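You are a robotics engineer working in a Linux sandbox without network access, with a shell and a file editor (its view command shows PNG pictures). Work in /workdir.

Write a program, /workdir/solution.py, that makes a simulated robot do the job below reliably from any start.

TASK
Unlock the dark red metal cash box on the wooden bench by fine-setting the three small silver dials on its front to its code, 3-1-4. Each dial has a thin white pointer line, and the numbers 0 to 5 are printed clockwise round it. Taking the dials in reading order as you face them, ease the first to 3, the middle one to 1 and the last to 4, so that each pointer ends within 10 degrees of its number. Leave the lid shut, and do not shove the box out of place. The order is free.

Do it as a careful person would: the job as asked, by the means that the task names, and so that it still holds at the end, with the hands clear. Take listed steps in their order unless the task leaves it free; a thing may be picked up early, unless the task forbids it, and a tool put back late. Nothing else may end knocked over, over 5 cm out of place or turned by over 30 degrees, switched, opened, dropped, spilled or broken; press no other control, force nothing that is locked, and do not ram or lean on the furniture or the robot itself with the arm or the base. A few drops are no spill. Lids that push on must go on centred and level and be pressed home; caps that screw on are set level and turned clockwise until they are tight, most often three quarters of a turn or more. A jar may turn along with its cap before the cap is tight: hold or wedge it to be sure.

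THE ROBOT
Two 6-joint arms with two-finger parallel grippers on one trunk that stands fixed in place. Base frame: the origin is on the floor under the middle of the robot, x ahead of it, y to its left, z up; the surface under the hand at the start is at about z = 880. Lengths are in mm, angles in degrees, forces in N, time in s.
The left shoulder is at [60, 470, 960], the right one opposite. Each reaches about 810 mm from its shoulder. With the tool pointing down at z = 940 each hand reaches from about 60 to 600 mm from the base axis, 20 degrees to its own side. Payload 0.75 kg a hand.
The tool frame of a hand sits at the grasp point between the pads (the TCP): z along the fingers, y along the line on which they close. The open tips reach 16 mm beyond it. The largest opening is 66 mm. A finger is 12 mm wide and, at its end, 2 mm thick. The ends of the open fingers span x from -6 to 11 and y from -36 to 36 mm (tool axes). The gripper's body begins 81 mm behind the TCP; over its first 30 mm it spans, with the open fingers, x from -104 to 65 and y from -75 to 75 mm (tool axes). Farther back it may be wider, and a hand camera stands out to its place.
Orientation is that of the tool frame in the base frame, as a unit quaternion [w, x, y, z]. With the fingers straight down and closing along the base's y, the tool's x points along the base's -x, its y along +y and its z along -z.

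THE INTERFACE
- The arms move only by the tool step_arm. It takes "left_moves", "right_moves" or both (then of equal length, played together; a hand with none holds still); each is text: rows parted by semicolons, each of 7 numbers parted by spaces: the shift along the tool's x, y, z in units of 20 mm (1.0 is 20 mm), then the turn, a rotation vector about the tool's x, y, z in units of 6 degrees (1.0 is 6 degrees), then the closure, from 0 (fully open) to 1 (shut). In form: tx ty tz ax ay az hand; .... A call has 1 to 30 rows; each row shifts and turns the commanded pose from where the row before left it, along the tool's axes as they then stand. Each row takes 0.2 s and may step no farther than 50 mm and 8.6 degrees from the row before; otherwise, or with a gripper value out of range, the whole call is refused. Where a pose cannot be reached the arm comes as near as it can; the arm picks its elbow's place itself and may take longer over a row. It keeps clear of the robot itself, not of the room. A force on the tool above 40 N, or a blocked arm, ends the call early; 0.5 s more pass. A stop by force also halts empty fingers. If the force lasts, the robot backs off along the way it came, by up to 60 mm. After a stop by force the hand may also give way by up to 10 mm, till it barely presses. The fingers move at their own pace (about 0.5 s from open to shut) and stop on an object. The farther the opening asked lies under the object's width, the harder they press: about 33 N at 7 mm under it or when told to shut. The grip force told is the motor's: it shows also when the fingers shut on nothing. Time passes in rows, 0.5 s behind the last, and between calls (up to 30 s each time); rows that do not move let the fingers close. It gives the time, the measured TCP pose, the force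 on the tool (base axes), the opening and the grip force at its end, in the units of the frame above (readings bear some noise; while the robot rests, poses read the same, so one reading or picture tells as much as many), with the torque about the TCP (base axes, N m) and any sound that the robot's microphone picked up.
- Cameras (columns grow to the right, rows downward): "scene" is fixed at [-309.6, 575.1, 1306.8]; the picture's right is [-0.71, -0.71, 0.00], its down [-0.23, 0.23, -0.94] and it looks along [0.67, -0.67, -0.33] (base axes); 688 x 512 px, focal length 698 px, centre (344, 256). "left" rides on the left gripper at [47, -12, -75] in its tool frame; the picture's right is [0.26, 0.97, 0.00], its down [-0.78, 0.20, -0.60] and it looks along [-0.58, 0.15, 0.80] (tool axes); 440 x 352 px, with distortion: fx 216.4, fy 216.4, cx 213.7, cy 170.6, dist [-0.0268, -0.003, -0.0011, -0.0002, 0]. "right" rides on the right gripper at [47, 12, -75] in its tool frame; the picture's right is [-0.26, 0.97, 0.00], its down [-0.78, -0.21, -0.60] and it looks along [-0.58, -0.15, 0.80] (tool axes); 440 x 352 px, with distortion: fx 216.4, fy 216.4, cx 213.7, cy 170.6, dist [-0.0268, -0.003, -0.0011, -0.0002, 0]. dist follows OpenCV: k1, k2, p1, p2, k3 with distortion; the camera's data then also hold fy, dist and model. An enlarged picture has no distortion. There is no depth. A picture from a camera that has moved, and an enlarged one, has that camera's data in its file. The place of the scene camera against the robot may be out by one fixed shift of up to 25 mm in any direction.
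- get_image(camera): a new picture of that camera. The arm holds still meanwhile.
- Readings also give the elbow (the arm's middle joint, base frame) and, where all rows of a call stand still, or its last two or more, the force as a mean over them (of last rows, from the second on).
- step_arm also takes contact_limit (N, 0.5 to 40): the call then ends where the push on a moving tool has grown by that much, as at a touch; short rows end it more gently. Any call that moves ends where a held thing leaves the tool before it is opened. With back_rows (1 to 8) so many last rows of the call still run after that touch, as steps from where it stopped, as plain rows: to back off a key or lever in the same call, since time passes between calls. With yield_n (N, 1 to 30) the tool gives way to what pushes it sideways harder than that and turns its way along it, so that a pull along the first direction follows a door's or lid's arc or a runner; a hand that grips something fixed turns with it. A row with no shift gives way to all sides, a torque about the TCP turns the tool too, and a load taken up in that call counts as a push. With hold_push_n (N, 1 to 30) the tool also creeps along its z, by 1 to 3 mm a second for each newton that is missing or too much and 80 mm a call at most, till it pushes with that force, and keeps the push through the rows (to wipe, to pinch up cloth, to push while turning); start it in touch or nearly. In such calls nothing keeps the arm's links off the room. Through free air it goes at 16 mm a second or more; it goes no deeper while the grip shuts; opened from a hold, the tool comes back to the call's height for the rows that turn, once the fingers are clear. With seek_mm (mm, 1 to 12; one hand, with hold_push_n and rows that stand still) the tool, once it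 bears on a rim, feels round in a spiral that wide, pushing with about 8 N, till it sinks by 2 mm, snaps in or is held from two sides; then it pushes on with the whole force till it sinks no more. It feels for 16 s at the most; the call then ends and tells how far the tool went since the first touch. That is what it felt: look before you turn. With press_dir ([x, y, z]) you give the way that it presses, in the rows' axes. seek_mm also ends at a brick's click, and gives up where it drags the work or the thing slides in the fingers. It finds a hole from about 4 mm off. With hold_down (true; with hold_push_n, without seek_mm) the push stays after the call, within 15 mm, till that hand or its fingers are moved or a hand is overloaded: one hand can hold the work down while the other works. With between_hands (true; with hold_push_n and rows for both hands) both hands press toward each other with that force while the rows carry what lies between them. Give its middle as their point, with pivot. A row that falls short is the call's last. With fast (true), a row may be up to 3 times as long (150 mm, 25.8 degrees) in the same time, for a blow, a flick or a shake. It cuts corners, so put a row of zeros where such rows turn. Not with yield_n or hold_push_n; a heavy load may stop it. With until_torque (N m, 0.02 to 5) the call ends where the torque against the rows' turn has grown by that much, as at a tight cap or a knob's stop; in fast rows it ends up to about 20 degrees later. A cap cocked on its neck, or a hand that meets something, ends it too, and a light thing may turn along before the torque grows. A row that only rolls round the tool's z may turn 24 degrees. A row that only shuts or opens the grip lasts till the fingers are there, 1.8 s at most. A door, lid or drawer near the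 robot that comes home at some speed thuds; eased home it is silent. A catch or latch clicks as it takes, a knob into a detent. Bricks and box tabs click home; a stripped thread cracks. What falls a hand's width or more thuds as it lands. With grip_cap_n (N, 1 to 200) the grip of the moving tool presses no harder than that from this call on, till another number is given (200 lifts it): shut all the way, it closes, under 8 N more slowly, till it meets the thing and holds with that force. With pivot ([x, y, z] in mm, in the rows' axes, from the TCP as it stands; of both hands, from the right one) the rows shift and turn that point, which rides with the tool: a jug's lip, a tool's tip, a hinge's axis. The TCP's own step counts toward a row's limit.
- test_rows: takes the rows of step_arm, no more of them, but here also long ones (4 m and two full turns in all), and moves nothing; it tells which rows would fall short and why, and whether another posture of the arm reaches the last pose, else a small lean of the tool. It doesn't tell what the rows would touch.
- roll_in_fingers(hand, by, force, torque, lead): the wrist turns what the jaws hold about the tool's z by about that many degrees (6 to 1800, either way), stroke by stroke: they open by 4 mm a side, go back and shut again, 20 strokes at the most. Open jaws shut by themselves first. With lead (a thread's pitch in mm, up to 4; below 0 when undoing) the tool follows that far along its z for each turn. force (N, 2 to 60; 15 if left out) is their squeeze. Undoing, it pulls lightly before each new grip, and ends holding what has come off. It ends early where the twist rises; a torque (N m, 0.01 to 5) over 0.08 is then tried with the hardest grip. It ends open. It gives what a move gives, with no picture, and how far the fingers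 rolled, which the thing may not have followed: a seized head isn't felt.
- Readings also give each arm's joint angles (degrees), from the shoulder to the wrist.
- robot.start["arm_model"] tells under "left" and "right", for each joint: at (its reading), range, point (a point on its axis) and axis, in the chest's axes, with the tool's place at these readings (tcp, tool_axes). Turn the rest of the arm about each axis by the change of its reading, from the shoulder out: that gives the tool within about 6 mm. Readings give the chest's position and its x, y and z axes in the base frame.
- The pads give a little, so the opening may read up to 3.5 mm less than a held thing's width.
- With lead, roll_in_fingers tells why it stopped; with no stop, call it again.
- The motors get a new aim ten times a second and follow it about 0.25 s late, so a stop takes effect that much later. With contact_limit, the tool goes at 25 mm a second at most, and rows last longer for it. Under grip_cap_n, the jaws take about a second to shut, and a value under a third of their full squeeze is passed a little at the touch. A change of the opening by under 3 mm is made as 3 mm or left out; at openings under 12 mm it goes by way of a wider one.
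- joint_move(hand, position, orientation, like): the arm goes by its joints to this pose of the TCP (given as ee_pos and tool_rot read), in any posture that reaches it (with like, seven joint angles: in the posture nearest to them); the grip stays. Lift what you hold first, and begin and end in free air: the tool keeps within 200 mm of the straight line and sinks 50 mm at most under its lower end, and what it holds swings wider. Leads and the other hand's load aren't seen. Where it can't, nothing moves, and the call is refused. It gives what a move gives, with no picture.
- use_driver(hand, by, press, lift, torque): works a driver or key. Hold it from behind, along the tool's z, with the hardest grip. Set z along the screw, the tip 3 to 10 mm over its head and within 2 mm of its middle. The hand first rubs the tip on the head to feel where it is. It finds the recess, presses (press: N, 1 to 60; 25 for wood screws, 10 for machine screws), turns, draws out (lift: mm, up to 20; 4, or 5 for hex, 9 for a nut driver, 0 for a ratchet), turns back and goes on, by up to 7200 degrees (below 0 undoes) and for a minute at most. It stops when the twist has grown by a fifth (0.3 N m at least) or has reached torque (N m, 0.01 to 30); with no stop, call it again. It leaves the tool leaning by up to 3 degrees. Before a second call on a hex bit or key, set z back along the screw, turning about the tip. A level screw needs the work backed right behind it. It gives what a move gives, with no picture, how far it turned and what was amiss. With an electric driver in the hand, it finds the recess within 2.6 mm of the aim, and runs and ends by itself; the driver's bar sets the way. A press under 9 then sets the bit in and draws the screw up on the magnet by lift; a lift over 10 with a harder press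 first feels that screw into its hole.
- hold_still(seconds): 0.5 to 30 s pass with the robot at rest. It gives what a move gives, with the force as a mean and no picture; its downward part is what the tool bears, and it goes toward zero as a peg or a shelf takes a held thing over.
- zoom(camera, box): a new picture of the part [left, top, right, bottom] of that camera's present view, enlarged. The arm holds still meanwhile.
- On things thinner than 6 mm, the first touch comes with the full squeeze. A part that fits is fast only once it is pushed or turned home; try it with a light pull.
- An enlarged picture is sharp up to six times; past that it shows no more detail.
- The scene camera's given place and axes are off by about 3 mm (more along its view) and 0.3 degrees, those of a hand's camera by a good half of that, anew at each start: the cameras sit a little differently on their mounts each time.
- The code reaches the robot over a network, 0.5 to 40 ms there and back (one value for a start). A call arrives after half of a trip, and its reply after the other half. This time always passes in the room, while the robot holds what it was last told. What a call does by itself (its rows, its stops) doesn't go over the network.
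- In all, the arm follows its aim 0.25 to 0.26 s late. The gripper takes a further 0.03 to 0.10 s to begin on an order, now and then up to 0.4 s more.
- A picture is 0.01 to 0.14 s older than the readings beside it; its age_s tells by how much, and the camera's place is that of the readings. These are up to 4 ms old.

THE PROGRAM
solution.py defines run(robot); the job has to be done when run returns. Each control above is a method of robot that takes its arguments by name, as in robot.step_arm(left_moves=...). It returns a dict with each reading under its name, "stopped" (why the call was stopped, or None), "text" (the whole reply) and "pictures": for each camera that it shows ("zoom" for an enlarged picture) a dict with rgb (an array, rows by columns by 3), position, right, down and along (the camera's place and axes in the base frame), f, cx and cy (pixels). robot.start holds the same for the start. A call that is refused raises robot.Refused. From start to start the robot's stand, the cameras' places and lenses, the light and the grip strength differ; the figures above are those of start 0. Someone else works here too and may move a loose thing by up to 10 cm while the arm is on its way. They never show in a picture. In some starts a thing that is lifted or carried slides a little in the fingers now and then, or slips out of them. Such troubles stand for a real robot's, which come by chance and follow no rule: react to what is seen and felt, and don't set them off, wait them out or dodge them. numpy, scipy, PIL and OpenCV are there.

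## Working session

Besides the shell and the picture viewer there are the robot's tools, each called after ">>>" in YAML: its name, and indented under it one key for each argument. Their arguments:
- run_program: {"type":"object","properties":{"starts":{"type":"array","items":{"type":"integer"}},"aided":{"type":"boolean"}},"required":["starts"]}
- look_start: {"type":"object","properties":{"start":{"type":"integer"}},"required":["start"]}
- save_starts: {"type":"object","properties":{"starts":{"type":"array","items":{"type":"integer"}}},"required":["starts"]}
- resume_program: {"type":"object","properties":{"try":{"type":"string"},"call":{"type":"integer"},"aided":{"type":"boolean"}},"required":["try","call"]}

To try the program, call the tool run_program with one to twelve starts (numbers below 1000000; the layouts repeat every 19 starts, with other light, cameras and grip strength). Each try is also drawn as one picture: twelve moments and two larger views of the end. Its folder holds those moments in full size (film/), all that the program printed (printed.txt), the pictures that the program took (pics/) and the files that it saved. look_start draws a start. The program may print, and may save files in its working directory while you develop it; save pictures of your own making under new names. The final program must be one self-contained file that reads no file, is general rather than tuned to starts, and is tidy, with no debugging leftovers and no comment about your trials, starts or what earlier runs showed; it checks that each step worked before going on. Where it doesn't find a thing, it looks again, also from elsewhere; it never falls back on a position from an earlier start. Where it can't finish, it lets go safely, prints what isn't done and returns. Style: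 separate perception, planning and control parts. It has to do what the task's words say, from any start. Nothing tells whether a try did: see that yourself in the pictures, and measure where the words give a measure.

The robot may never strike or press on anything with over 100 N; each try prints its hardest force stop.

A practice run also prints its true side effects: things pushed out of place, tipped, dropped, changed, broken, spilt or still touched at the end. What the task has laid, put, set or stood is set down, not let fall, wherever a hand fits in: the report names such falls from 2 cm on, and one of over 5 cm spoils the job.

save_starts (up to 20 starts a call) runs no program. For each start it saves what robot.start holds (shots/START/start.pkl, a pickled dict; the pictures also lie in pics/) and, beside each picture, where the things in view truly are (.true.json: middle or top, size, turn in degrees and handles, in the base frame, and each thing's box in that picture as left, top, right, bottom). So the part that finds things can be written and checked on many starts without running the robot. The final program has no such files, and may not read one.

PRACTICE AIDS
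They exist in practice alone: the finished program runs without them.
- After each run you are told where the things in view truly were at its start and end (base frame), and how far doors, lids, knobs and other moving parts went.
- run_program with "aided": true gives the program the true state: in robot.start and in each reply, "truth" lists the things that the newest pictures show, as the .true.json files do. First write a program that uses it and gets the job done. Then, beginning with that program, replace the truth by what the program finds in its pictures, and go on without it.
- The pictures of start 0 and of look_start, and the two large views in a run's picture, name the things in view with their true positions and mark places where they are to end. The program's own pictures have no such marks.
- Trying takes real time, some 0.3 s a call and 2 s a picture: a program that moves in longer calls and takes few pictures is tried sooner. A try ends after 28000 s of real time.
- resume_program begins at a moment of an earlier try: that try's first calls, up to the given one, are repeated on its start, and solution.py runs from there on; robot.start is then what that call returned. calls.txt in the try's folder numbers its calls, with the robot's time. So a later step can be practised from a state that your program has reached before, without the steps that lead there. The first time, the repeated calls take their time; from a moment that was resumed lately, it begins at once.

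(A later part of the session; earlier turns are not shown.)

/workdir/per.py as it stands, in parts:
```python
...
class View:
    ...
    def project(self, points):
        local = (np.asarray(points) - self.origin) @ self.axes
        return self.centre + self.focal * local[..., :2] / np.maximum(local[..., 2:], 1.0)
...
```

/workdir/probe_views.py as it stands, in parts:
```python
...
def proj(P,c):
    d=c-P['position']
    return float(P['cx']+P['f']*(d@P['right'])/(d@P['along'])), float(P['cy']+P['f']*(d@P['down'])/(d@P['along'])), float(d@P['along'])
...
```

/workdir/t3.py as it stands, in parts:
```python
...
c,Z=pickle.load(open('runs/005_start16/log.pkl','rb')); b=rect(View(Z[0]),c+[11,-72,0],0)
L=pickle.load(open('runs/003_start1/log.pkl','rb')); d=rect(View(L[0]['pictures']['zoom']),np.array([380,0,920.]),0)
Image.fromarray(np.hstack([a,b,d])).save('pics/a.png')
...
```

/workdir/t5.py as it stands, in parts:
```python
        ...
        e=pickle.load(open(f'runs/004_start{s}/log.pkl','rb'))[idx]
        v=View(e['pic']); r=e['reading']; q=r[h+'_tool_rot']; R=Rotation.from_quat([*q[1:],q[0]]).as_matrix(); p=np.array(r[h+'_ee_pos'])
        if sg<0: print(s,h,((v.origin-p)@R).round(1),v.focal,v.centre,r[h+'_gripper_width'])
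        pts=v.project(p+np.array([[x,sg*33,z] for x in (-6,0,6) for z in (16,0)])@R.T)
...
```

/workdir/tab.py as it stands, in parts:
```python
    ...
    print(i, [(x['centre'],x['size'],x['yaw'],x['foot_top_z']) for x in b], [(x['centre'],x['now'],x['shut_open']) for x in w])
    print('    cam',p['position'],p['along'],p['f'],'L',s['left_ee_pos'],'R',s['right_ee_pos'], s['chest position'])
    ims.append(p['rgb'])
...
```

View /workdir/pics/a.png

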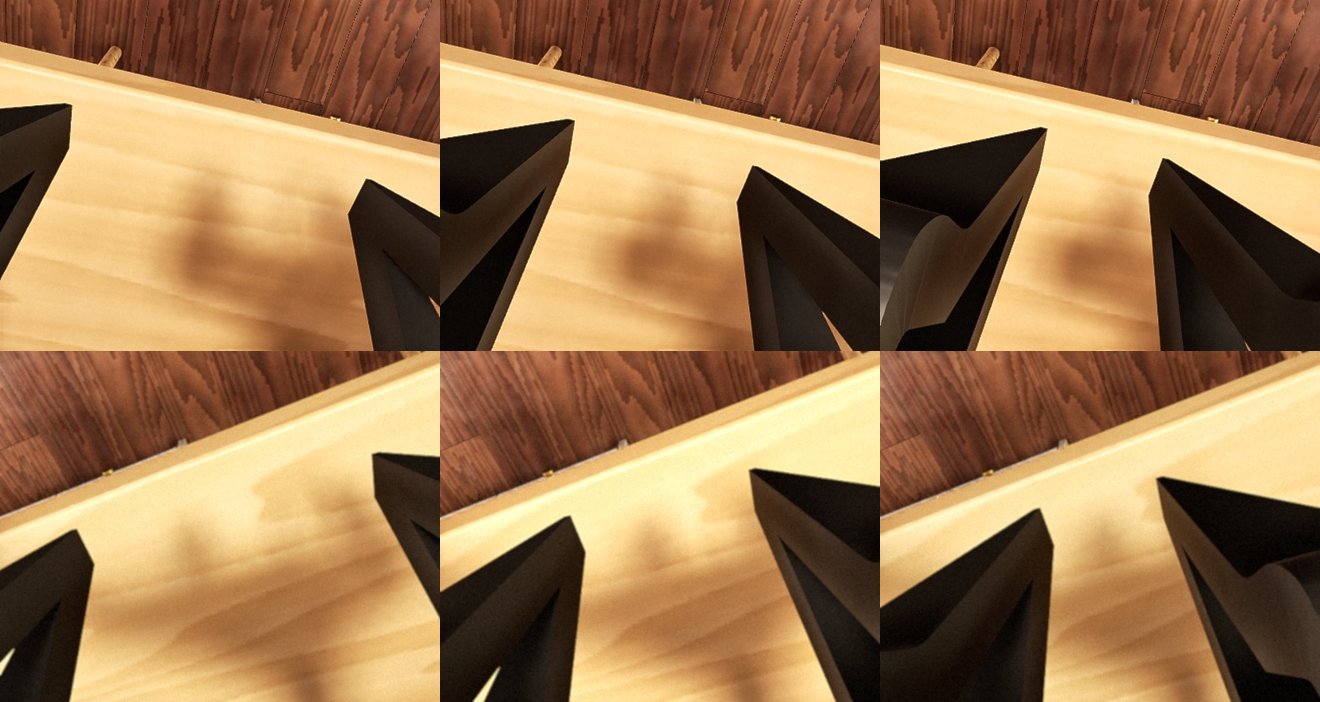

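```bash
cd /workdir; cat > t6.py <<'E'
import pickle
from per import *
from scipy.sparse import lil_matrix
def pose(r,h):
    q=r[h+'_tool_rot']; return np.array(r[h+'_ee_pos'],float), Rotation.from_quat([*q[1:],q[0]]).as_matrix()
S=[]
for h,(p,R),w,z in pickle.load(open('runs/006_start7/log.pkl','rb')): S.append(((7,h),View(z),p,R,w))
for s in range(20):
    r=pickle.load(open(f'shots/{s}/start.pkl','rb'))
    for h in('left','right'): S.append(((s,h),View(r['pictures'][h]),*pose(r,h),r[h+'_gripper_width']))
keys=sorted({s[0] for s in S})
def poly(m): return np.array([[m[0],m[1],2.],[m[2],m[3],m[4]],[m[5],m[3],m[4]],[m[6],m[7],-4]])
m=np.array([11,7,7,0,16,-1.5,-4,0.])
T=np.linspace(.2,.85,8)
def samples(v,p,R,w,m,off):
    P=[];N=[]
    for sg in (-1,1):
        q=(poly(m)+[0,w/2,0])*[1,sg,1]-off
        u=v.project(p+q@R.T)
        for a,b in zip(u[:-1],u[1:]):
            d=(b-a)/np.linalg.norm(b-a); P.append(a+T[:,None]*(b-a)); N.append(np.tile([-d[1]*sg,d[0]*sg],(len(T),1)))
    return np.vstack(P),np.vstack(N)
def bright(v): return np.sqrt(cv2.GaussianBlur(v.rgb.max(2).astype(np.float32),(0,0),1.0)+10)
def at(B,P): return ndimage.map_coordinates(B,[P[...,1],P[...,0]],order=1,mode='nearest')
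B=[bright(s[1]) for s in S]
off={}
for k in keys:
    i=[j for j,s in enumerate(S) if s[0]==k][0]; _,v,p,R,w=S[i]; best=None
    ax=R.T@v.axes; sc=v.focal[0]/100
    for a,b,c in itertools.product(np.arange(-6,6.1,1),np.arange(-6,6.1,1),(-4,-2,0,2,4)):
        o=ax@[a,b,c]; P,N=samples(v,p,R,w,m,o); e=np.clip(at(B[i],P+N*sc)-at(B[i],P-N*sc),-2,4).mean()
        if best is None or e>best[0]: best=(e,o)
    off[k]=best[1]
x=np.r_[m,np.concatenate([off[k] for k in keys])]
for it,span in enumerate((2.5,1.5,1,1)):
    E=[]
    for (k,v,p,R,w),b in zip(S,B):
        j=keys.index(k); P,N=samples(v,p,R,w,x[:8],x[8+3*j:11+3*j]); sc=v.focal[0]/100
        st=np.arange(-span*sc-1,span*sc+1,.1); pr=at(b**2,P[:,None]+N[:,None]*st[:,None]); g=ndimage.gaussian_filter1d(pr,6,axis=1,order=1)
        E.append((P+N*st[g.argmax(1)][:,None],g.max(1)>0.4))
    def F(x):
        out=[]
        for (k,v,p,R,w),(e,ok) in zip(S,E):
            j=keys.index(k); P,N=samples(v,p,R,w,x[:8],x[8+3*j:11+3*j]); out.append(((e-P)*N).sum(1)*ok)
        return np.r_[np.concatenate(out),x[8:]*0.1]
    r=least_squares(F,x,loss='soft_l1',f_scale=.3,max_nfev=12); x=r.x
    print(poly(x[:8]).round(2).tolist(),np.median(np.abs(r.fun)))
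O=x[8:].reshape(-1,3); print(O.mean(0),O.std(0),np.abs(O).max(0)); print({k:o.round(1).tolist() for k,o in list(zip(keys,O))[:16]})
E
time python3 t6.py
```

```text
[[8.32, 16.05, 2.0], [8.47, 0.06, 15.34], [-1.9, 0.06, 15.34], [-8.69, 1.85, -4.0]] 0.1581656036770116
[[10.34, 10.25, 2.0], [8.79, 0.02, 15.83], [-1.64, 0.02, 15.83], [-8.76, 1.96, -4.0]] 0.15195009085268357
[[9.62, 12.73, 2.0], [8.76, 0.04, 15.88], [-1.66, 0.04, 15.88], [-8.81, 1.98, -4.0]] 0.1510194188111415
[[10.05, 11.25, 2.0], [8.77, 0.03, 15.86], [-1.66, 0.03, 15.86], [-8.78, 1.97, -4.0]] 0.1513298840175939
[ 0.0532618  -0.42530447 -0.040023  ] [1.65254645 1.20085008 1.88070231] [3.26065493 2.76612498 4.10492772]
{(0, 'left'): [-1.9, 1.3, 2.7], (0, 'right'): [-2.8, -0.6, -0.0], (1, 'left'): [2.1, 0.3, -1.4], (1, 'right'): [-0.4, -0.1, 0.2], (2, 'left'): [0.8, -1.7, -3.0], (2, 'right'): [-0.2, -0.3, 0.8], (3, 'left'): [2.3, -0.3, 0.2], (3, 'right'): [0.5, -0.6, -0.8], (4, 'left'): [-1.5, 0.2, 0.9], (4, 'right'): [-1.0, 0.8, 0.2], (5, 'left'): [-2.6, -1.5, 2.7], (5, 'right'): [-1.0, 1.7, 0.8], (6, 'left'): [-0.5, 0.5, 3.6], (6, 'right'): [0.9, 0.2, -1.0], (7, 'left'): [3.0, -1.3, -2.9], (7, 'right'): [3.2, -2.1, -3.5]}
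real	0m24.716s
user	0m27.510s
sys	0m0.308s
```

```bash
cd /workdir; cat > sol.py <<'E'
"""Sets the three dials of the cash box to its code.

A hand camera finds the box front by its knobs and numerals and reads each pointer. The
fingertips pinch a knob's rim from in front and slightly above, and the wrist alone rolls it
in short strokes, so that the arm does not drag the box.

Lengths are in mm and angles in degrees. Panel axes: x into the box, y to the left, z up,
from the foot of the middle dial. Dial angles count clockwise from straight up.
"""
import itertools
from dataclasses import dataclass

import cv2
import numpy as np
from scipy import ndimage
from scipy.optimize import least_squares
from scipy.spatial.transform import Rotation

CODE = (3, 1, 4)
DIAL_NAMES = ("first", "middle", "last")
BENCH_Z = 880.0

# The box
BOX_WIDTH, BOX_DEPTH = 240.0, 160.0
DIAL_HEIGHT = 40.0
DIAL_FEET = np.array([[0.0, 72.0, 0.0], [0.0, 0.0, 0.0], [0.0, -72.0, 0.0]])
NUMERAL_ANGLES = np.linspace(-125.0, 125.0, 6)
NUMERAL_RING = 22.1
KNOB_RADIUS, KNOB_ROUNDING = 13.1, 5.5
KNOB_RIM_OUT, KNOB_FACE_OUT = 13.5, 19.0
POINTER_SPAN, POINTER_WIDTH = (3.5, 9.5), 2.2

# The gripper; the fingertip's outline is in tool axes, with y counted outward from its pad
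FULL_OPENING = 66.0
FINGERTIP = np.array([[10.05, 11.25, 2.0], [8.77, 0.0, 15.86], [-1.66, 0.0, 15.86], [-8.78, 1.97, -4.0]])
PINCH_POINT = np.array([1.5, 0.0, 10.0])


class Trouble(Exception):
    """A step did not work as it should."""


@dataclass
class Pose:
    pos: np.ndarray
    rot: np.ndarray

    def apply(self, points):
        return self.pos + np.asarray(points) @ self.rot.T

    def undo(self, points):
        return (np.asarray(points) - self.pos) @ self.rot


def turned(axis, degrees):
    return Rotation.from_euler(axis, degrees, degrees=True).as_matrix()


def turn_between(rot_a, rot_b):
    """The rotation vector from a to b in a's axes, in degrees."""
    return Rotation.from_matrix(rot_a.T @ rot_b).as_rotvec(degrees=True)


# ---------------------------------------------------------------- perception

class View:
    """A picture without distortion, with its camera."""

    def __init__(self, picture, shift=(0.0, 0.0, 0.0)):
        axes = Rotation.from_matrix(np.column_stack([picture[k] for k in ("right", "down", "along")])).as_matrix()
        self.pose = Pose(np.asarray(picture["position"], float) + axes @ shift, axes)
        self.focal = np.array([picture["f"], picture.get("fy", picture["f"])], float)
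        self.centre = np.array([picture["cx"], picture["cy"]], float) - 0.5
        rgb = np.ascontiguousarray(picture["rgb"])
        if np.any(picture.get("dist", 0)):
            lens = np.array([[self.focal[0], 0, self.centre[0]], [0, self.focal[1], self.centre[1]], [0, 0, 1]])
            rgb = cv2.undistort(rgb, lens, np.asarray(picture["dist"], float))
        self.size = np.array(rgb.shape[1::-1])
        self.r, self.g, self.b = cv2.GaussianBlur(rgb.astype(np.float32), (0, 0), 0.7).transpose(2, 0, 1)
        self.red = (self.r > 1.8 * self.g + 5) & (self.r > 1.25 * self.b)
        self.pale = (self.g > 0.56 * self.r) & (self.g > 25)

    def pixels(self, local):
        return self.centre + self.focal * local[..., :2] / np.maximum(local[..., 2:], 1.0)

    def project(self, points):
        return self.pixels(self.pose.undo(points))

    def rays(self, pixels):
        flat = (np.asarray(pixels) - self.centre) / self.focal
        return np.concatenate([flat, np.ones_like(flat[..., :1])], axis=-1) @ self.pose.rot.T

    def px_per_mm(self, point):
        return self.focal[0] / max(self.pose.undo(point)[2], 1.0)

    def shows(self, pixels):
        return np.all((pixels >= 0) & (pixels <= self.size - 1), axis=-1)


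def sample(image, pixels):
    return ndimage.map_coordinates(np.asarray(image, np.float32), [pixels[..., 1], pixels[..., 0]],
                                   order=1, mode="nearest")


def disc(radius):
    size = 2 * max(int(round(radius)), 1) + 1
    return cv2.getStructuringElement(cv2.MORPH_ELLIPSE, (size, size))


def on_dial(dial, angle, radius, out=0.0):
    """Panel coordinates of points round a dial's axis."""
    angle, radius, out = np.broadcast_arrays(np.radians(angle), radius, out)
    return DIAL_FEET[dial] + np.stack([-out, -radius * np.sin(angle), radius * np.cos(angle)], axis=-1)


def knob_middle(dial):
    return on_dial(dial, 0.0, 0.0, KNOB_RIM_OUT)


def guess_box_front(view):
    """A rough place for the middle dial from the largest dark red patch on the bench, or None."""
    crimson = view.red & (view.b > view.g - 0.05 * view.r) & (view.r > 45)
    labels, _ = ndimage.label(cv2.morphologyEx(crimson.astype(np.uint8), cv2.MORPH_OPEN, disc(2)))
    areas = np.bincount(labels.ravel())[1:]
    for label in np.argsort(-areas)[:4]:
        ray = view.rays(np.argwhere(labels == label + 1).mean(0)[::-1])
        if ray[2] > -0.05:
            continue
        middle = view.pose.pos + ray * (BENCH_Z + 1.5 * DIAL_HEIGHT - view.pose.pos[2]) / ray[2]
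        breadth = np.sqrt(areas[label]) / view.px_per_mm(middle)
        if breadth > 0.35 * BOX_DEPTH and 200 < middle[0] < 750 and abs(middle[1]) < 500:
            return np.array([middle[0] - 0.4 * BOX_DEPTH, middle[1], BENCH_Z + DIAL_HEIGHT])
    return None


def patches_on_red(view, mask, least_area):
    """Yields the pixels of each whole patch of the mask that has red paint round it."""
    labels, _ = ndimage.label(mask)
    for label, box in enumerate(ndimage.find_objects(labels), 1):
        if any(side.start == 0 or side.stop == end for side, end in zip(box, mask.shape)):
            continue
        box = tuple(slice(max(side.start - 5, 0), side.stop + 5) for side in box)
        patch = labels[box] == label
        if patch.sum() < least_area:
            continue
        patch = ndimage.binary_fill_holes(patch)
        ring = ndimage.binary_dilation(patch, iterations=4) & ~ndimage.binary_dilation(patch, iterations=2)
        if view.red[box][ring].mean() > 0.5:
            yield np.argwhere(patch)[:, ::-1] + (box[1].start, box[0].start)


def find_knobs(view, least_radius):
    """Centre and radius, in pixels, of each round pale patch on red."""
    mask = cv2.morphologyEx(view.pale.astype(np.uint8), cv2.MORPH_OPEN, disc(least_radius))
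    knobs = []
    for pixels in patches_on_red(view, mask, 3 * least_radius ** 2):
        narrow, wide = np.sqrt(np.linalg.eigvalsh(np.cov(pixels.T)))
        if narrow > 0.55 * wide:
            knobs.append((pixels.mean(0), np.sqrt(len(pixels) / np.pi)))
    return knobs


def knob_outline(view, centre, radius):
    """Points on a knob's edge, where it borders on red paint."""
    angles = np.linspace(0, 2 * np.pi, 48, endpoint=False)
    steps = np.arange(0.65 * radius, 1.4 * radius, 0.25)
    spokes = centre + np.column_stack([np.cos(angles), np.sin(angles)])[:, None] * steps[:, None]
    fall = -ndimage.gaussian_filter1d(sample(view.g, spokes), 2, axis=1, order=1)
    red = sample(view.red, spokes) > 0.5
    near_paint = np.abs(np.arange(len(steps)) - np.argmax(red, axis=1)[:, None]) <= 12
    return spokes[np.arange(len(angles)), np.argmax(fall * near_paint, axis=1)][red.any(axis=1)]


def find_numerals(view, px_per_mm):
    """Centres of the small pale marks on red."""
    kernel = disc(2.0 * px_per_mm)
    ink = cv2.morphologyEx(view.g, cv2.MORPH_TOPHAT, kernel)
    mask = (ink > 0.45 * cv2.dilate(ink, kernel)) & (ink > 12) & (ink > 0.3 * view.g)
    marks = [pixels.mean(0) for pixels in patches_on_red(view, mask, 5 * px_per_mm ** 2)
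             if 4 < np.ptp(pixels, axis=0).max() / px_per_mm < 13]
    return np.reshape(marks, (-1, 2))


def spot_panel(view):
    """A rough panel pose from three like knobs in a level row, or None."""
    knobs = []
    for centre, radius in find_knobs(view, 4):
        ray = view.rays(centre)
        depth = view.focal[0] * KNOB_RADIUS / radius * np.sqrt(np.linalg.norm(ray))
        knobs.append((ray, depth))
    middles = np.array([knob_middle(dial) for dial in range(3)])
    best_cost, best = 25.0, None
    for row in itertools.permutations(sorted(knobs, key=lambda knob: knob[1])[:7], 3):
        rays, depths = (np.array(part) for part in zip(*row))
        rough = view.pose.pos + rays * depths[:, None]
        left = rough[0] - rough[2]
        if np.cross(rays[1], left)[2] < 0 or np.abs(np.linalg.norm(np.diff(rough, axis=0), axis=1) - 72).max() > 35:
            continue
        level = turned("z", np.degrees(np.arctan2(-left[0], left[1])))

        def pose(x):
            return Pose(rough[1] + x[:3], level @ turned("zx", x[3:]))

        def misfit(x):
            local = view.pose.undo(pose(x).apply(middles))
            seen = (rays @ view.pose.rot)[:, :2]
            return np.concatenate([((local[:, :2] - seen * local[:, 2:]) / 1.5).ravel(),
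                                   (local[:, 2] / depths - 1) / 0.06, [x[4] / 4]])

        fit = least_squares(misfit, np.zeros(5))
        if 2 * fit.cost < best_cost:
            best_cost, best = 2 * fit.cost, pose(fit.x)
    return best


def rim_misfit(view, panel, dial, outline):
    """How far the rays through these pixels pass from the knob's rounded rim."""
    rays = view.rays(outline) @ panel.rot
    eye = panel.undo(view.pose.pos) - knob_middle(dial)
    across = (eye - rays * eye[0] / rays[:, :1])[:, 1:]
    radius = np.linalg.norm(across, axis=1)
    outward = (rays[:, 1:] * across).sum(1) / radius
    return (radius - KNOB_RADIUS + KNOB_ROUNDING) * rays[:, 0] / np.hypot(rays[:, 0], outward) - KNOB_ROUNDING


def fit_panel(view, guess, dials, least_numerals, turn_doubt, search=16.0):
    """The panel pose that fits these dials' knobs and numerals near the guess, or None."""
    anchor = np.mean([knob_middle(dial) for dial in dials], axis=0)
    scale = view.px_per_mm(guess.apply(anchor))
    knobs = find_knobs(view, 0.5 * KNOB_RADIUS * scale)
    outlines = {}
    for dial in dials:
        middle = guess.apply(knob_middle(dial))
        near = [(centre, radius) for centre, radius in knobs
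                if np.linalg.norm(centre - view.project(middle)) < search * scale
                and 0.8 < radius / view.px_per_mm(middle) / KNOB_RADIUS < 1.35]
        if not near:
            return None
        outlines[dial] = knob_outline(view, *near[0])
        if len(outlines[dial]) < 20:
            return None
    marks = find_numerals(view, scale)
    numerals = np.concatenate([on_dial(dial, NUMERAL_ANGLES, NUMERAL_RING) for dial in range(3)])

    def pose(x):
        rot = guess.rot @ Rotation.from_rotvec(x[3:], degrees=True).as_matrix()
        return Pose(guess.apply(anchor) + x[:3] - rot @ anchor, rot)

    def rim(x):
        return np.concatenate([rim_misfit(view, pose(x), dial, outline) for dial, outline in outlines.items()])

    def misfit(x, model, seen):
        off = (view.project(pose(x).apply(model)) - seen) / scale
        return np.concatenate([rim(x) / 0.5, off.ravel() / 0.25, x[3:] / turn_doubt])

    def matches(x, within):
        if not len(marks):
            return numerals[:0], marks
        expected = view.project(pose(x).apply(numerals))
        gaps = np.linalg.norm(expected[:, None] - marks, axis=2)
        clear = [np.abs(rim_misfit(view, pose(x), index // 6, pixel[None]))[0] > 3.0
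                 for index, pixel in enumerate(expected)]
        found = (gaps.min(1) < within * scale) & clear
        return numerals[found], marks[gaps.argmin(1)[found]]

    x = least_squares(misfit, np.zeros(6), args=(numerals[:0], marks[:0]), loss="soft_l1").x
    for within in (6.0, 2.5, 1.2):
        x = least_squares(misfit, x, args=matches(x, within), loss="soft_l1").x
    if len(matches(x, 1.2)[0]) < least_numerals or np.median(np.abs(rim(x))) > 0.6:
        return None
    return pose(x)


def front_agrees(view, panel):
    """Whether the red front ends where the panel pose says, which tells like dials apart."""
    across = np.arange(-195.0, 200.0, 10.0)
    strip = np.column_stack([np.zeros_like(across), across, np.full_like(across, -0.65 * DIAL_HEIGHT)])
    pixels = view.project(panel.apply(strip))
    lit = view.shows(pixels) & (sample(view.r, pixels) > 60)
    red = sample(view.red & (view.r > 2.3 * view.g), pixels) > 0.5
    past_end = np.abs(across) - BOX_WIDTH / 2
    wood = sample(view.pale & (view.b < 0.65 * view.r), pixels) > 0.5
    return np.sum(lit & ((red & (past_end > 10)) | (wood & (past_end < -10)))) < 4


def read_pointer(view, panel, dial):
    """The angle of the pale line on a knob's face, or None where none stands out."""
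    light = np.log(view.r + view.g + 10)
    along = np.linspace(*POINTER_SPAN, 16)

    def brightness(angles, offsets):
        angles = np.asarray(angles)[:, None, None]
        sideways = on_dial(dial, angles + 90, np.asarray(offsets)[:, None]) - DIAL_FEET[dial]
        return sample(light, view.project(panel.apply(on_dial(dial, angles, along, KNOB_FACE_OUT) + sideways)))

    angles = np.arange(-180.0, 180.0, 2.0)
    left, line, right = brightness(angles, [-POINTER_WIDTH, 0.0, POINTER_WIDTH]).transpose(1, 0, 2)
    ridge = ndimage.gaussian_filter1d(np.median(line - np.maximum(left, right), axis=1), 1.5, mode="wrap")
    rough = angles[ridge.argmax()]
    rival = ridge[np.abs((angles - rough + 180) % 360 - 180) > 40].max()
    if ridge.max() < max(0.015, 2 * rival):
        return None
    angles = rough + np.arange(-14.0, 14.1, 0.25)
    offsets = np.arange(-2.5, 2.51, 0.05)
    rise = ndimage.gaussian_filter1d(brightness(angles, offsets).mean(axis=2), 2.5, axis=1, order=1)
    half = int(round(POINTER_WIDTH / 2 / 0.05))
    edges = (rise[:, :-2 * half] - rise[:, 2 * half:]) * np.exp(-0.5 * (offsets[half:-half] / 1.5) ** 2)
    return angles[edges.max(axis=1).argmax()]


def find_camera_shift(view, mount, opening):
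    """How far a hand camera truly sits from its given place, in its own axes, or None.

    The dark outlines of both fingertips are laid over the picture. The mount is the camera's
    given pose in the tool frame.
    """
    share = np.linspace(0.2, 0.85, 8)[:, None]
    points, normals = [], []
    for side in (-1, 1):
        corners = mount.undo((FINGERTIP + (0, opening / 2, 0)) * (1, side, 1))
        for a, b in zip(corners[:-1], corners[1:]):
            way = view.pixels(b) - view.pixels(a)
            points.append(a + share * (b - a))
            normals.append(np.tile(side * np.array([-way[1], way[0]]) / np.linalg.norm(way), (len(share), 1)))
    points, normals = np.vstack(points), np.vstack(normals)
    scale = view.focal[0] / points[:, 2].mean()
    light = np.sqrt(np.maximum(view.r, view.g) + 10)

    grid = np.stack(np.meshgrid(np.arange(-8, 8.1, 0.8), np.arange(-8, 8.1, 0.8), np.arange(-8, 8.1, 2.0)), axis=-1)
    shifts = grid.reshape(-1, 3)
    pixels = view.pixels(points - shifts[:, None])
    contrast = sample(light, pixels + 0.7 * scale * normals) - sample(light, pixels - 0.7 * scale * normals)
    shift = shifts[np.clip(contrast, -2, 3).mean(axis=1).argmax()]
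    for reach in (1.5, 0.8):
        steps = np.arange(-reach * scale, reach * scale, 0.1)
        lines = view.pixels(points - shift)[:, None] + normals[:, None] * steps[:, None]
        rise = ndimage.gaussian_filter1d(sample(light ** 2, lines), 6, axis=1, order=1)
        edge = lines[np.arange(len(lines)), rise.argmax(axis=1)]
        fit = least_squares(lambda s: ((edge - view.pixels(points - s)) * normals).sum(1) / scale,
                            shift, loss="cauchy", f_scale=0.15)
        shift = fit.x
    on_edge = (np.abs(fit.fun) < 0.25).reshape(2, -1).mean(axis=1)
    return shift if on_edge.min() > 0.6 else None


# ------------------------------------------------------------------ planning

SIDES = {"left": 1.0, "right": -1.0}
TRAVEL_Z = BENCH_Z + 215.0
PINCH_TILT = 28.0
STAND_OFF = 55.0
APPROACH_OPENING = 42.0
LONGEST_STROKE = 28.0
GRIP_FORCE = 12.0
AIM_WITHIN, ACCEPT_WITHIN = 2.5, 5.0


def pointing(tilt, roll=0.0):
    """The tool pointing along x and this far downward, its camera underneath."""
    return turned("y", 90.0 + tilt) @ turned("z", roll)


def rest_pose(side):
    return Pose(np.array([250.0, 330.0 * SIDES[side], TRAVEL_Z]), pointing(90.0))


def survey_pose(front):
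    """Above the box's height, with all dials in the part of the picture that the fingers leave free."""
    return Pose(np.array([max(front[0] - 160.0, 150.0), front[1], BENCH_Z + 185.0]), pointing(47.0))


def search_spots():
    return [np.array([x, y, BENCH_Z + DIAL_HEIGHT]) for x in (330.0, 450.0) for y in (20.0, 170.0, 320.0, -130.0, -280.0)]


def pinch_pose(panel, dial, roll=0.0, back=0.0):
    rot = panel.rot @ pointing(PINCH_TILT, roll)
    return Pose(panel.apply(knob_middle(dial)) - rot @ (PINCH_POINT + (0.0, 0.0, back)), rot)


def stroke_roll(error):
    """The wrist roll for the next of the equal strokes that take a dial through this angle."""
    turn = error / np.ceil(abs(error) / LONGEST_STROKE)
    return 2 * np.degrees(np.arctan(np.tan(np.radians(turn / 2)) / np.cos(np.radians(PINCH_TILT))))


def dial_error(dial, angle):
    """The clockwise turn that is still needed; it never leads through the gap between 5 and 0."""
    return NUMERAL_ANGLES[CODE[dial]] - ((angle + 180.0) % 360.0 - 180.0)


class Reach:
    """How far an arm has to stretch for a pose."""

    def __init__(self, model, chest):
        shoulder, elbow, wrist = (np.array(model["point"][joint]) for joint in (1, 3, 5))
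        self.shoulder = shoulder + chest
        self.arm = np.linalg.norm(elbow - shoulder) + np.linalg.norm(wrist - elbow)
        self.hand = np.linalg.norm(np.array(model["tcp"]) - wrist)

    def stretch(self, pose):
        return np.linalg.norm(pose.apply([0.0, 0.0, -self.hand]) - self.shoulder) / self.arm


# ------------------------------------------------------------------- control

class Hand:
    """One arm with its gripper and camera."""

    def __init__(self, robot, side):
        self.robot, self.side = robot, side
        self.reach = Reach(robot.start["arm_model"][side], np.array(robot.start["chest position"]))
        self.take_readings(robot.start)
        self.closure = 0.0
        self.lens = View(robot.start["pictures"][side])
        self.mount = Pose(self.pose.undo(self.lens.pose.pos), self.pose.rot.T @ self.lens.pose.rot)
        self.camera_shift = np.zeros(3)
        self.calibrated = False

    def take_readings(self, reply):
        w, x, y, z = reply[self.side + "_tool_rot"]
        self.pose = Pose(np.array(reply[self.side + "_ee_pos"], float), Rotation.from_quat([x, y, z, w]).as_matrix())
        self.opening = reply[self.side + "_gripper_width"]

    def play(self, steps, **options):
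        """Runs steps of a shift in mm and a turn in degrees, both in tool axes."""
        for first in range(0, len(steps), 30):
            rows = [np.concatenate([step[:3] / 20.0, step[3:] / 6.0, [self.closure]]) for step in steps[first:first + 30]]
            text = "; ".join(" ".join(f"{value:.4f}" for value in row) for row in rows)
            reply = self.robot.step_arm(**{self.side + "_moves": text}, **options)
            self.take_readings(reply)
            if reply["stopped"]:
                raise Trouble(f"the {self.side} arm was stopped: {reply['stopped']}")

    def move(self, goal, pace=25.0):
        """Shifts the command in a straight line by what lies between the measured pose and the goal."""
        shift, turn = self.pose.undo(goal.pos), turn_between(self.pose.rot, goal.rot)
        count = int(max(np.linalg.norm(shift) / pace, np.linalg.norm(turn) / 6.0)) + 1
        self.play([np.concatenate([Rotation.from_rotvec(-turn * row / count, degrees=True).apply(shift), turn]) / count
                   for row in range(count)])

    def settle(self, goal, within, pace=25.0, tries=14):
        """Moves until the pinch point is within these distances, in tool axes, of its place at the goal."""
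        for _ in range(tries):
            if self.is_at(goal, within):
                return
            self.move(goal, pace)
        if not self.is_at(goal, 2 * np.asarray(within)):
            raise Trouble(f"the {self.side} hand does not get to its place")

    def is_at(self, goal, within):
        off = goal.undo(self.pose.apply(PINCH_POINT)) - PINCH_POINT
        return np.all(np.abs(off) <= within) and np.linalg.norm(turn_between(self.pose.rot, goal.rot)) < 3.0

    def roll(self, degrees, pace):
        count = int(abs(degrees) / pace) + 1
        self.play([np.array([0, 0, 0, 0, 0, degrees / count])] * count)

    def set_opening(self, opening):
        self.closure = 1.0 - opening / FULL_OPENING
        self.play([np.zeros(6)] * 2, grip_cap_n=GRIP_FORCE)

    def picture(self):
        return View(self.robot.get_image(camera=self.side)["pictures"][self.side], self.camera_shift)

    def close_up(self, points):
        """An enlarged picture of the part of the view that holds these points."""
        pixels = self.lens.pixels(self.mount.undo(self.pose.undo(points)) - self.camera_shift)
        size = self.lens.size
        span = size * np.clip((np.ptp(pixels, axis=0) / size).max(), 1 / 6, 1.0)
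        corner = np.clip((pixels.min(0) + pixels.max(0) - span) / 2, 0, size - span)
        box = [float(value) for value in np.concatenate([np.ceil(corner), np.floor(corner + span)])]
        return View(self.robot.zoom(camera=self.side, box=box)["pictures"]["zoom"], self.camera_shift)

    def calibrate(self):
        """Corrects the camera's place by the fingertips in its picture."""
        tips = [(x, side * (self.opening / 2 + 10), FINGERTIP[1, 2]) for x in (-20, 20) for side in (-1, 1)]
        shift = find_camera_shift(self.close_up(self.pose.apply(tips)), self.mount, self.opening)
        if shift is not None:
            self.camera_shift, self.calibrated = shift, True

    def rise(self):
        if self.pose.pos[2] < TRAVEL_Z - 50:
            self.move(Pose(np.append(self.pose.pos[:2], TRAVEL_Z - 20), self.pose.rot))


class Job:
    """Finds the box, sets the dials and checks them."""

    def __init__(self, robot):
        self.robot = robot
        self.hands = {side: Hand(robot, side) for side in SIDES}
        self.hand = None
        self.panel = None
        self.errors = [None] * 3

    def take_hand_for(self, goal):
        """Keeps the working hand if it reaches the goal with ease, else changes to the nearer one."""
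        if self.hand and self.hand.reach.stretch(goal) < 0.94:
            return False
        best = min(self.hands.values(), key=lambda hand: hand.reach.stretch(goal))
        if best is self.hand:
            return False
        for hand in self.hands.values():
            if hand is not best:
                self.put_away(hand)
        self.hand = best
        return True

    def put_away(self, hand):
        if hand is self.hand:
            self.let_go()
        hand.rise()
        hand.move(rest_pose(hand.side))

    def let_go(self):
        """Opens the fingers and draws them back if they are near a dial."""
        hand = self.hand
        if hand.closure > 1.0 - APPROACH_OPENING / FULL_OPENING:
            hand.set_opening(APPROACH_OPENING)
        if self.panel is not None and hand.pose.pos[2] < BENCH_Z + 130:
            ahead = self.panel.undo(hand.pose.apply(PINCH_POINT))[0] + KNOB_RIM_OUT
            back = STAND_OFF + ahead / np.cos(np.radians(PINCH_TILT))
            if back > 5:
                hand.move(Pose(hand.pose.apply([0.0, 0.0, -back]), hand.pose.rot), pace=10.0)
        if hand.closure > 0:
            hand.set_opening(FULL_OPENING)

    def survey_from(self, front, keep_hand=False):
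        """Looks at the whole box front from above this spot; tells whether it was found."""
        goal = survey_pose(front)
        if not keep_hand:
            self.take_hand_for(goal)
        self.let_go()
        self.hand.rise()
        self.hand.move(goal)
        if not self.hand.calibrated:
            self.hand.calibrate()
        rough = spot_panel(self.hand.picture())
        if rough is None:
            return False
        row = np.concatenate([on_dial(dial, np.arange(0, 360, 45), 36.0) for dial in range(3)])
        panel = fit_panel(self.hand.close_up(rough.apply(row)), rough, range(3), least_numerals=6, turn_doubt=8.0)
        if panel is not None:
            self.panel = panel
        return panel is not None

    def find_box(self):
        """Looks where the box was last seen, where the scene camera puts it, and then along the bench."""
        if self.panel is not None and self.survey_from(self.panel.pos):
            return
        guess = guess_box_front(View(self.robot.get_image(camera="scene")["pictures"]["scene"]))
        for spot in ([] if guess is None else [guess]) + search_spots():
            if self.survey_from(spot):
                return
        raise Trouble("the dials are not to be found")

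    def look_at(self, dial, least_numerals, turn_doubt):
        """Updates the panel pose from a close-up of one dial and gives the turn that it needs, or None."""
        for _ in range(2):
            view = self.hand.close_up(self.panel.apply(on_dial(dial, np.arange(0, 360, 45), 34.0)))
            panel = fit_panel(view, self.panel, [dial], least_numerals, turn_doubt)
            if panel is None:
                continue
            self.panel = panel
            angle = read_pointer(view, panel, dial)
            if angle is not None:
                return dial_error(dial, angle)
        return None

    def inspect(self, dial):
        """Reads a dial against its numerals from a little way off."""
        self.errors[dial] = None
        for aside in ((0, 0, 0), (-10, 15, 15), (-10, -15, 15)):
            goal = pinch_pose(self.panel, dial, back=STAND_OFF)
            self.hand.settle(Pose(goal.pos + self.panel.rot @ aside, goal.rot), within=6.0, pace=15.0)
            if not self.hand.calibrated:
                self.hand.calibrate()
            error = self.look_at(dial, least_numerals=4, turn_doubt=4.0)
            if error is not None and front_agrees(self.hand.picture(), self.panel):
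                self.errors[dial] = error
                return error
        raise Trouble(f"the {DIAL_NAMES[dial]} dial cannot be read where it was")

    def look_between_fingers(self, dial):
        error = self.look_at(dial, least_numerals=0, turn_doubt=0.7)
        if error is None:
            raise Trouble(f"the {DIAL_NAMES[dial]} dial is not between the fingers")
        return error

    def line_up(self, dial, roll):
        """Brings the open fingertips evenly beside the knob's rim, checked by eye."""
        within = np.array([1.5, 0.6, 1.2])
        for _ in range(5):
            self.hand.settle(pinch_pose(self.panel, dial, roll), within, pace=4.0)
            self.look_between_fingers(dial)
            if self.hand.is_at(pinch_pose(self.panel, dial, roll), 1.5 * within):
                return
        raise Trouble(f"the fingers do not line up with the {DIAL_NAMES[dial]} dial")

    def stroke(self, roll):
        hand = self.hand
        hand.set_opening(0.0)
        if abs(hand.opening - 2 * KNOB_RADIUS) > 5:
            raise Trouble(f"the fingers closed to {hand.opening:.0f} mm, not on a knob")
        hand.roll(roll, pace=4.0)
        hand.set_opening(APPROACH_OPENING)

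    def turn(self, dial, error):
        """Goes in to a dial, turns it stroke by stroke with a look after each, and backs off."""
        hand = self.hand
        hand.set_opening(APPROACH_OPENING)
        hand.settle(pinch_pose(self.panel, dial, -stroke_roll(error) / 2, back=20.0), within=3.0, pace=10.0)
        self.look_between_fingers(dial)
        self.errors[dial] = None
        for _ in range(int(abs(error) / LONGEST_STROKE) + 4):
            roll = stroke_roll(error)
            self.line_up(dial, -roll / 2)
            self.stroke(roll)
            error = self.look_between_fingers(dial)
            if abs(error) <= AIM_WITHIN:
                break
        self.let_go()

    def set_dial(self, dial):
        if self.take_hand_for(pinch_pose(self.panel, dial)) and not self.survey_from(self.panel.pos, keep_hand=True):
            raise Trouble("the other hand does not see the dials")
        error = self.inspect(dial)
        for _ in range(3):
            if abs(error) <= ACCEPT_WITHIN:
                return
            self.turn(dial, error)
            error = self.inspect(dial)

    def undone(self):
        return [dial for dial, error in enumerate(self.errors) if error is None or abs(error) > ACCEPT_WITHIN]

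    def work(self):
        for _ in range(4):
            try:
                self.find_box()
                for dial in self.undone():
                    self.set_dial(dial)
            except Trouble as trouble:
                print(f"Starting over: {trouble}.")
            if not self.undone():
                return

    def finish(self):
        if self.hand:
            self.put_away(self.hand)
        for dial, error in enumerate(self.errors):
            state = "not checked" if error is None else f"{abs(error):.1f} degrees from {CODE[dial]}"
            print(f"{'NOT DONE: ' if dial in self.undone() else ''}{DIAL_NAMES[dial]} dial {state}")


def run(robot):
    job = Job(robot)
    try:
        job.work()
    finally:
        job.finish()
E
cat > t7.py <<'E'
import pickle, json, time
from sol import *
for s in range(20):
    r=pickle.load(open(f'shots/{s}/start.pkl','rb'))
    T={t['name']:t for t in json.load(open(f'shots/{s}/pics/000_scene.true.json'))['things']}
    c=np.array(T['craft fair cash box']['centre'])-[80,0,0]
    g=guess_box_front(View(r['pictures']['scene'])); print(s,None if g is None else (g-c).round(),end='; ')
print()
for s in (0,3,7,8,15,16):
    L=pickle.load(open(f'runs/004_start{s}/log.pkl','rb')); out=[]
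    for e in L:
        t=time.time()
        if e['tag'] in('survey','mid'):
            v=View(e['pic']); p=spot_panel(v)
            if p is None: out.append('None'); continue
            panel=p; q=fit_panel(v,p,range(3),4,8.)
            if q: panel=q
            if e['tag']=='survey': out.append(f"S{(p.pos-e['c']-[11,0,0]).round()}{turn_between(np.eye(3),p.rot).round()}{q is not None}")
        else:
            d=1-int(e['tag'][4:]); v=View(e['zooms'][0]); q=fit_panel(v,panel,[d],4,4.)
            if q is None: out.append('nofit'); continue
            a=read_pointer(v,q,d); vv=View(e['pic'])
            out.append(f"d{d}:{a}/{int(front_agrees(vv,q))}{''.join(str(int(front_agrees(vv,Pose(q.apply([0,k,0]),q.rot)))) for k in(-72,72) if abs(DIAL_FEET[d][1]-k)<80)}")
    print(s,*out)
for h,(p,R),w,z in pickle.load(open('runs/006_start7/log.pkl','rb')):
    v=View(z); tp=Pose(p,R); m=Pose(tp.undo(v.pose.pos),R.T@v.pose.rot); sh=find_camera_shift(v,m,w); print(h,w,None if sh is None else (m.rot@sh).round(2))
E
time python3 t7.py
```

```text
0 [-6. 41. -2.]; 1 [ 4. 39. -2.]; 2 [-12.  65.  -2.]; 3 [  3. -24.  -2.]; 4 [ -3. -22.  -2.]; 5 [-0.  0. -2.]; 6 [ 5. 21. -2.]; 7 [-27.  61.  -2.]; 8 [-5. 61. -2.]; 9 [10. 21. -2.]; 10 [ 1. -8. -2.]; 11 [ 9.  1. -2.]; 12 [-39.  42.  -2.]; 13 [-51. -24.  -2.]; 14 [10. 37. -2.]; 15 [ 14. -31.  -2.]; 16 [ -9. -34.  -2.]; 17 [ 3. 31. -2.]; 18 [-9. 59. -2.]; 19 [ 8. 41. -2.]; 
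0 None d0:-24.75/10 d1:24.75/110 S[  6. -16.   2.][-1.  0. -0.]True d2:24.75/10
3 S[-1.  9. -1.][-1. -0.  3.]True d0:-25.5/10 d1:24.75/100 S[  9. -24.   3.][-3. -0.  3.]True d2:24.25/10
7 S[  1. -17.  10.][-1.  0.  1.]True d0:-24.75/10 d1:24.75/110 S[2. 2. 6.][-2. -0.  8.]True d2:24.0/10
8 S[ 6. -1. 14.][ 0. -0. -1.]True d0:-24.75/10 d1:24.75/100 S[ 2. -1.  2.][-1. -0.  3.]True d2:24.75/10
15 S[ -3.  21. -11.][ 2.  0. -0.]True d0:-25.0/10 d1:24.5/100 None d2:24.5/10
16 S[12. -1. 19.][ 3. -0. -6.]True d0:-24.0/11 d1:24.75/100 S[ 16. -20.   7.][-2.  0.  0.]True d2:24.5/10
left 66.0 [ 2.94 -1.08 -2.76]
left 53.0 [ 3.04 -1.45 -3.07]
left 40.0 [ 3.12 -1.45 -3.11]
left 26.0 [ 3.01 -1.01 -2.92]
right 66.0 [ 3.13 -2.01 -3.53]
right 53.0 [ 3.01 -1.95 -3.11]
right 40.0 [ 3.13 -2.22 -3.28]
right 26.0 [ 3.22 -2.27 -3.31]
real	0m6.448s
user	0m6.158s
sys	0m0.375s
```

```bash
cd /workdir; cat > dev_tail.py <<'E'


# ---- development wrapper
import pickle as _pk, os as _os
_run = run
_LOG = []
def _say(*a):
    with open('log.txt', 'a') as f: print(*a, file=f)
def _truth(r):
    T = {t['name']: t for t in r.get('truth', [])}
    b = T.get('craft fair cash box', {})
    return f"box {b.get('centre')} {b.get('yaw')} tilt {b.get('tilt')} dials {[T.get('craft fair cash box %s wheel' % k, {}).get('now') for k in ('left', 'middle', 'right')]}"
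class _Spy:
    def __init__(self, robot):
        self._r = robot; self.start = robot.start; self.n = 0
    def __getattr__(self, name):
        def call(**kw):
            r = getattr(self._r, name)(**kw); self.n += 1
            if name == 'step_arm':
                h = 'left' if 'left_moves' in kw else 'right'
                rows = np.array([[float(v) for v in q.split()] for q in kw[h + '_moves'].split(';')])
                extra = [l for l in r['text'].split('\n') if not l.startswith(('left', 'right', 'chest', 'clock'))]
                _say(self.n, r['clock'], h[0], len(rows), (rows[:, :3].sum(0) * 20).round(1), (rows[:, 3:6].sum(0) * 6).round(1), rows[-1, 6], '->', r[h + '_ee_pos'], 'F', r[h + '_force'], 'w', r[h + '_gripper_width'], r[h + '_grip_force'], 'j', r[h + '_joint angles'], r['stopped'] or '', extra or '')
            else:
                _say(self.n, name, kw.get('camera'), _truth(r))
            return r
        return call
_look = Job.look_at
def _look2(self, dial, *a, **k):
    before = self.panel
    e = _look(self, dial, *a, **k)
    _say('   LOOK', dial, 'err', e, 'knob in tool', self.hand.pose.undo(self.panel.apply(knob_middle(dial))).round(1), 'moved', (self.panel.apply(knob_middle(dial)) - before.apply(knob_middle(dial))).round(1), 'rot', turn_between(np.eye(3), self.panel.rot).round(1))
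    _LOG.append(('look', self.robot.n, dial, a, k, (before.pos, before.rot), (self.panel.pos, self.panel.rot), self.hand.camera_shift, e))
    return e
Job.look_at = _look2
_cal = Hand.calibrate
def _cal2(self):
    _cal(self); _say('   CAL', self.side, self.calibrated, (self.mount.rot @ self.camera_shift).round(2))
Hand.calibrate = _cal2
def run(robot):
    try:
        _run(_Spy(robot))
    finally:
        _pk.dump(_LOG, open('log.pkl', 'wb'))
E
cat sol.py dev_tail.py > solution.py
```

```text
(no output)
```

>>> run_program:
  starts: [0]
  aided: true

```text
start 0: the program ran to its end; ended at 95 s after 97 calls; force stops 0; side effects: none; picture: runs/007_start0/film.png
truly, at the start (base frame, mm): craft fair cash box left wheel middle [319.0, 122.0, 920.0], turned to 100.0 degrees (shut 0.0, open 250.0); craft fair cash box middle wheel middle [319.0, 50.0, 920.0], turned to 150.0 degrees (shut 0.0, open 250.0); craft fair cash box right wheel middle [319.0, -22.0, 920.0], turned to 150.0 degrees (shut 0.0, open 250.0); cash box lid middle [409.0, 50.0, 972.0], turned to -0.0 degrees (shut 0.0, open 100.0); craft fair cash box middle [410.0, 50.0, 922.0], turned -90.0 degrees; paper rosette middle [545.0, 290.0, 881.0], turned -90.0 degrees; paper rosette middle [545.0, 205.0, 881.0], turned -90.0 degrees; pin back middle [530.0, 405.0, 886.0], turned -90.0 degrees; bookplate middle [540.0, -95.0, 880.0], turned -93.0 degrees; paper rosette middle [545.0, 120.0, 881.0], turned -90.0 degrees; pin back middle [560.0, 460.0, 886.0], turned -90.0 degrees; badge parts tray middle [545.0, 490.0, 887.0], turned -90.0 degrees; badge front middle [530.0, 521.0, 886.0], turned -90.0 degrees; stuffed envelope middle [530.0, -260.0, 881.0], turned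 -88.0 degrees; eyelet press ram middle [725.0, 210.0, 967.0], slid to -0.5 (shut 0.0, open 35.0); eyelet press lever middle [716.0, 210.0, 1200.0], turned to -0.0 degrees (shut 0.0, open 58.0)
truly, at the end (base frame, mm): craft fair cash box left wheel middle [319.0, 122.0, 920.0], turned to 150.1 degrees (shut 0.0, open 250.0); craft fair cash box middle wheel middle [318.0, 50.0, 920.0], turned to 150.0 degrees (shut 0.0, open 250.0); craft fair cash box right wheel middle [318.0, -22.0, 920.0], turned to 150.0 degrees (shut 0.0, open 250.0); cash box lid middle [409.0, 50.0, 972.0], turned to -0.0 degrees (shut 0.0, open 100.0); pin back middle [530.0, 405.0, 886.0], turned -90.0 degrees; stuffed envelope middle [530.0, -260.0, 881.0], turned -88.0 degrees; paper rosette middle [545.0, 290.0, 881.0], turned -90.0 degrees; stuffed envelope middle [530.0, -425.0, 881.0], turned -93.0 degrees; craft fair cash box middle [410.0, 50.0, 922.0], turned -90.0 degrees; paper rosette middle [545.0, 205.0, 881.0], turned -90.0 degrees; pin back middle [560.0, 460.0, 886.0], turned -90.0 degrees; badge parts tray middle [545.0, 490.0, 887.0], turned -90.0 degrees; badge front middle [530.0, 521.0, 886.0], turned -90.0 degrees; card offcut middle [493.0, -571.0, 880.0], turned -91.0 degrees; wax seal stamp middle [635.0, -310.0, 925.0], turned -90.0 degrees; paper rosette middle [545.0, 120.0, 881.0], turned -90.0 degrees
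truly, parts that move: craft fair cash box left wheel turns from 0 (shut) to 250 (open) degrees: 100 at the start, 99.9 to 150.1 on the way, 150.1 at the end; craft fair cash box middle wheel turns from 0 (shut) to 250 (open) degrees: 150 at the start, 150 to 150 on the way, 150 at the end; craft fair cash box right wheel turns from 0 (shut) to 250 (open) degrees: 150 at the start, 150 to 150 on the way, 150 at the end; cash box lid turns from 0 (shut) to 100 (open) degrees: -0 at the start, -0 to -0 on the way, -0 at the end; eyelet press ram slides from 0 (shut) to 35 (open) mm: -0.5 at the start, -0.5 to -0.5 on the way, -0.5 at the end; eyelet press lever turns from 0 (shut) to 58 (open) degrees: -0 at the start, -0 to -0 on the way, -0 at the end; badge press die slide slides from 0 (shut) to 84 (open) mm: 84 at the start, 84 to 84 on the way, 84 at the end; seal press ram slides from 0 (shut) to 35 (open) mm: -0.5 at the start, -0.5 to -0.5 on the way, -0.5 at the end
Starting over: the first dial is not between the fingers.
Starting over: the first dial is not between the fingers.
Starting over: the middle dial is not between the fingers.
Starting over: the middle dial is not between the fingers.
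first dial 0.2 degrees from 3
NOT DONE: middle dial not checked
NOT DONE: last dial not checked
```

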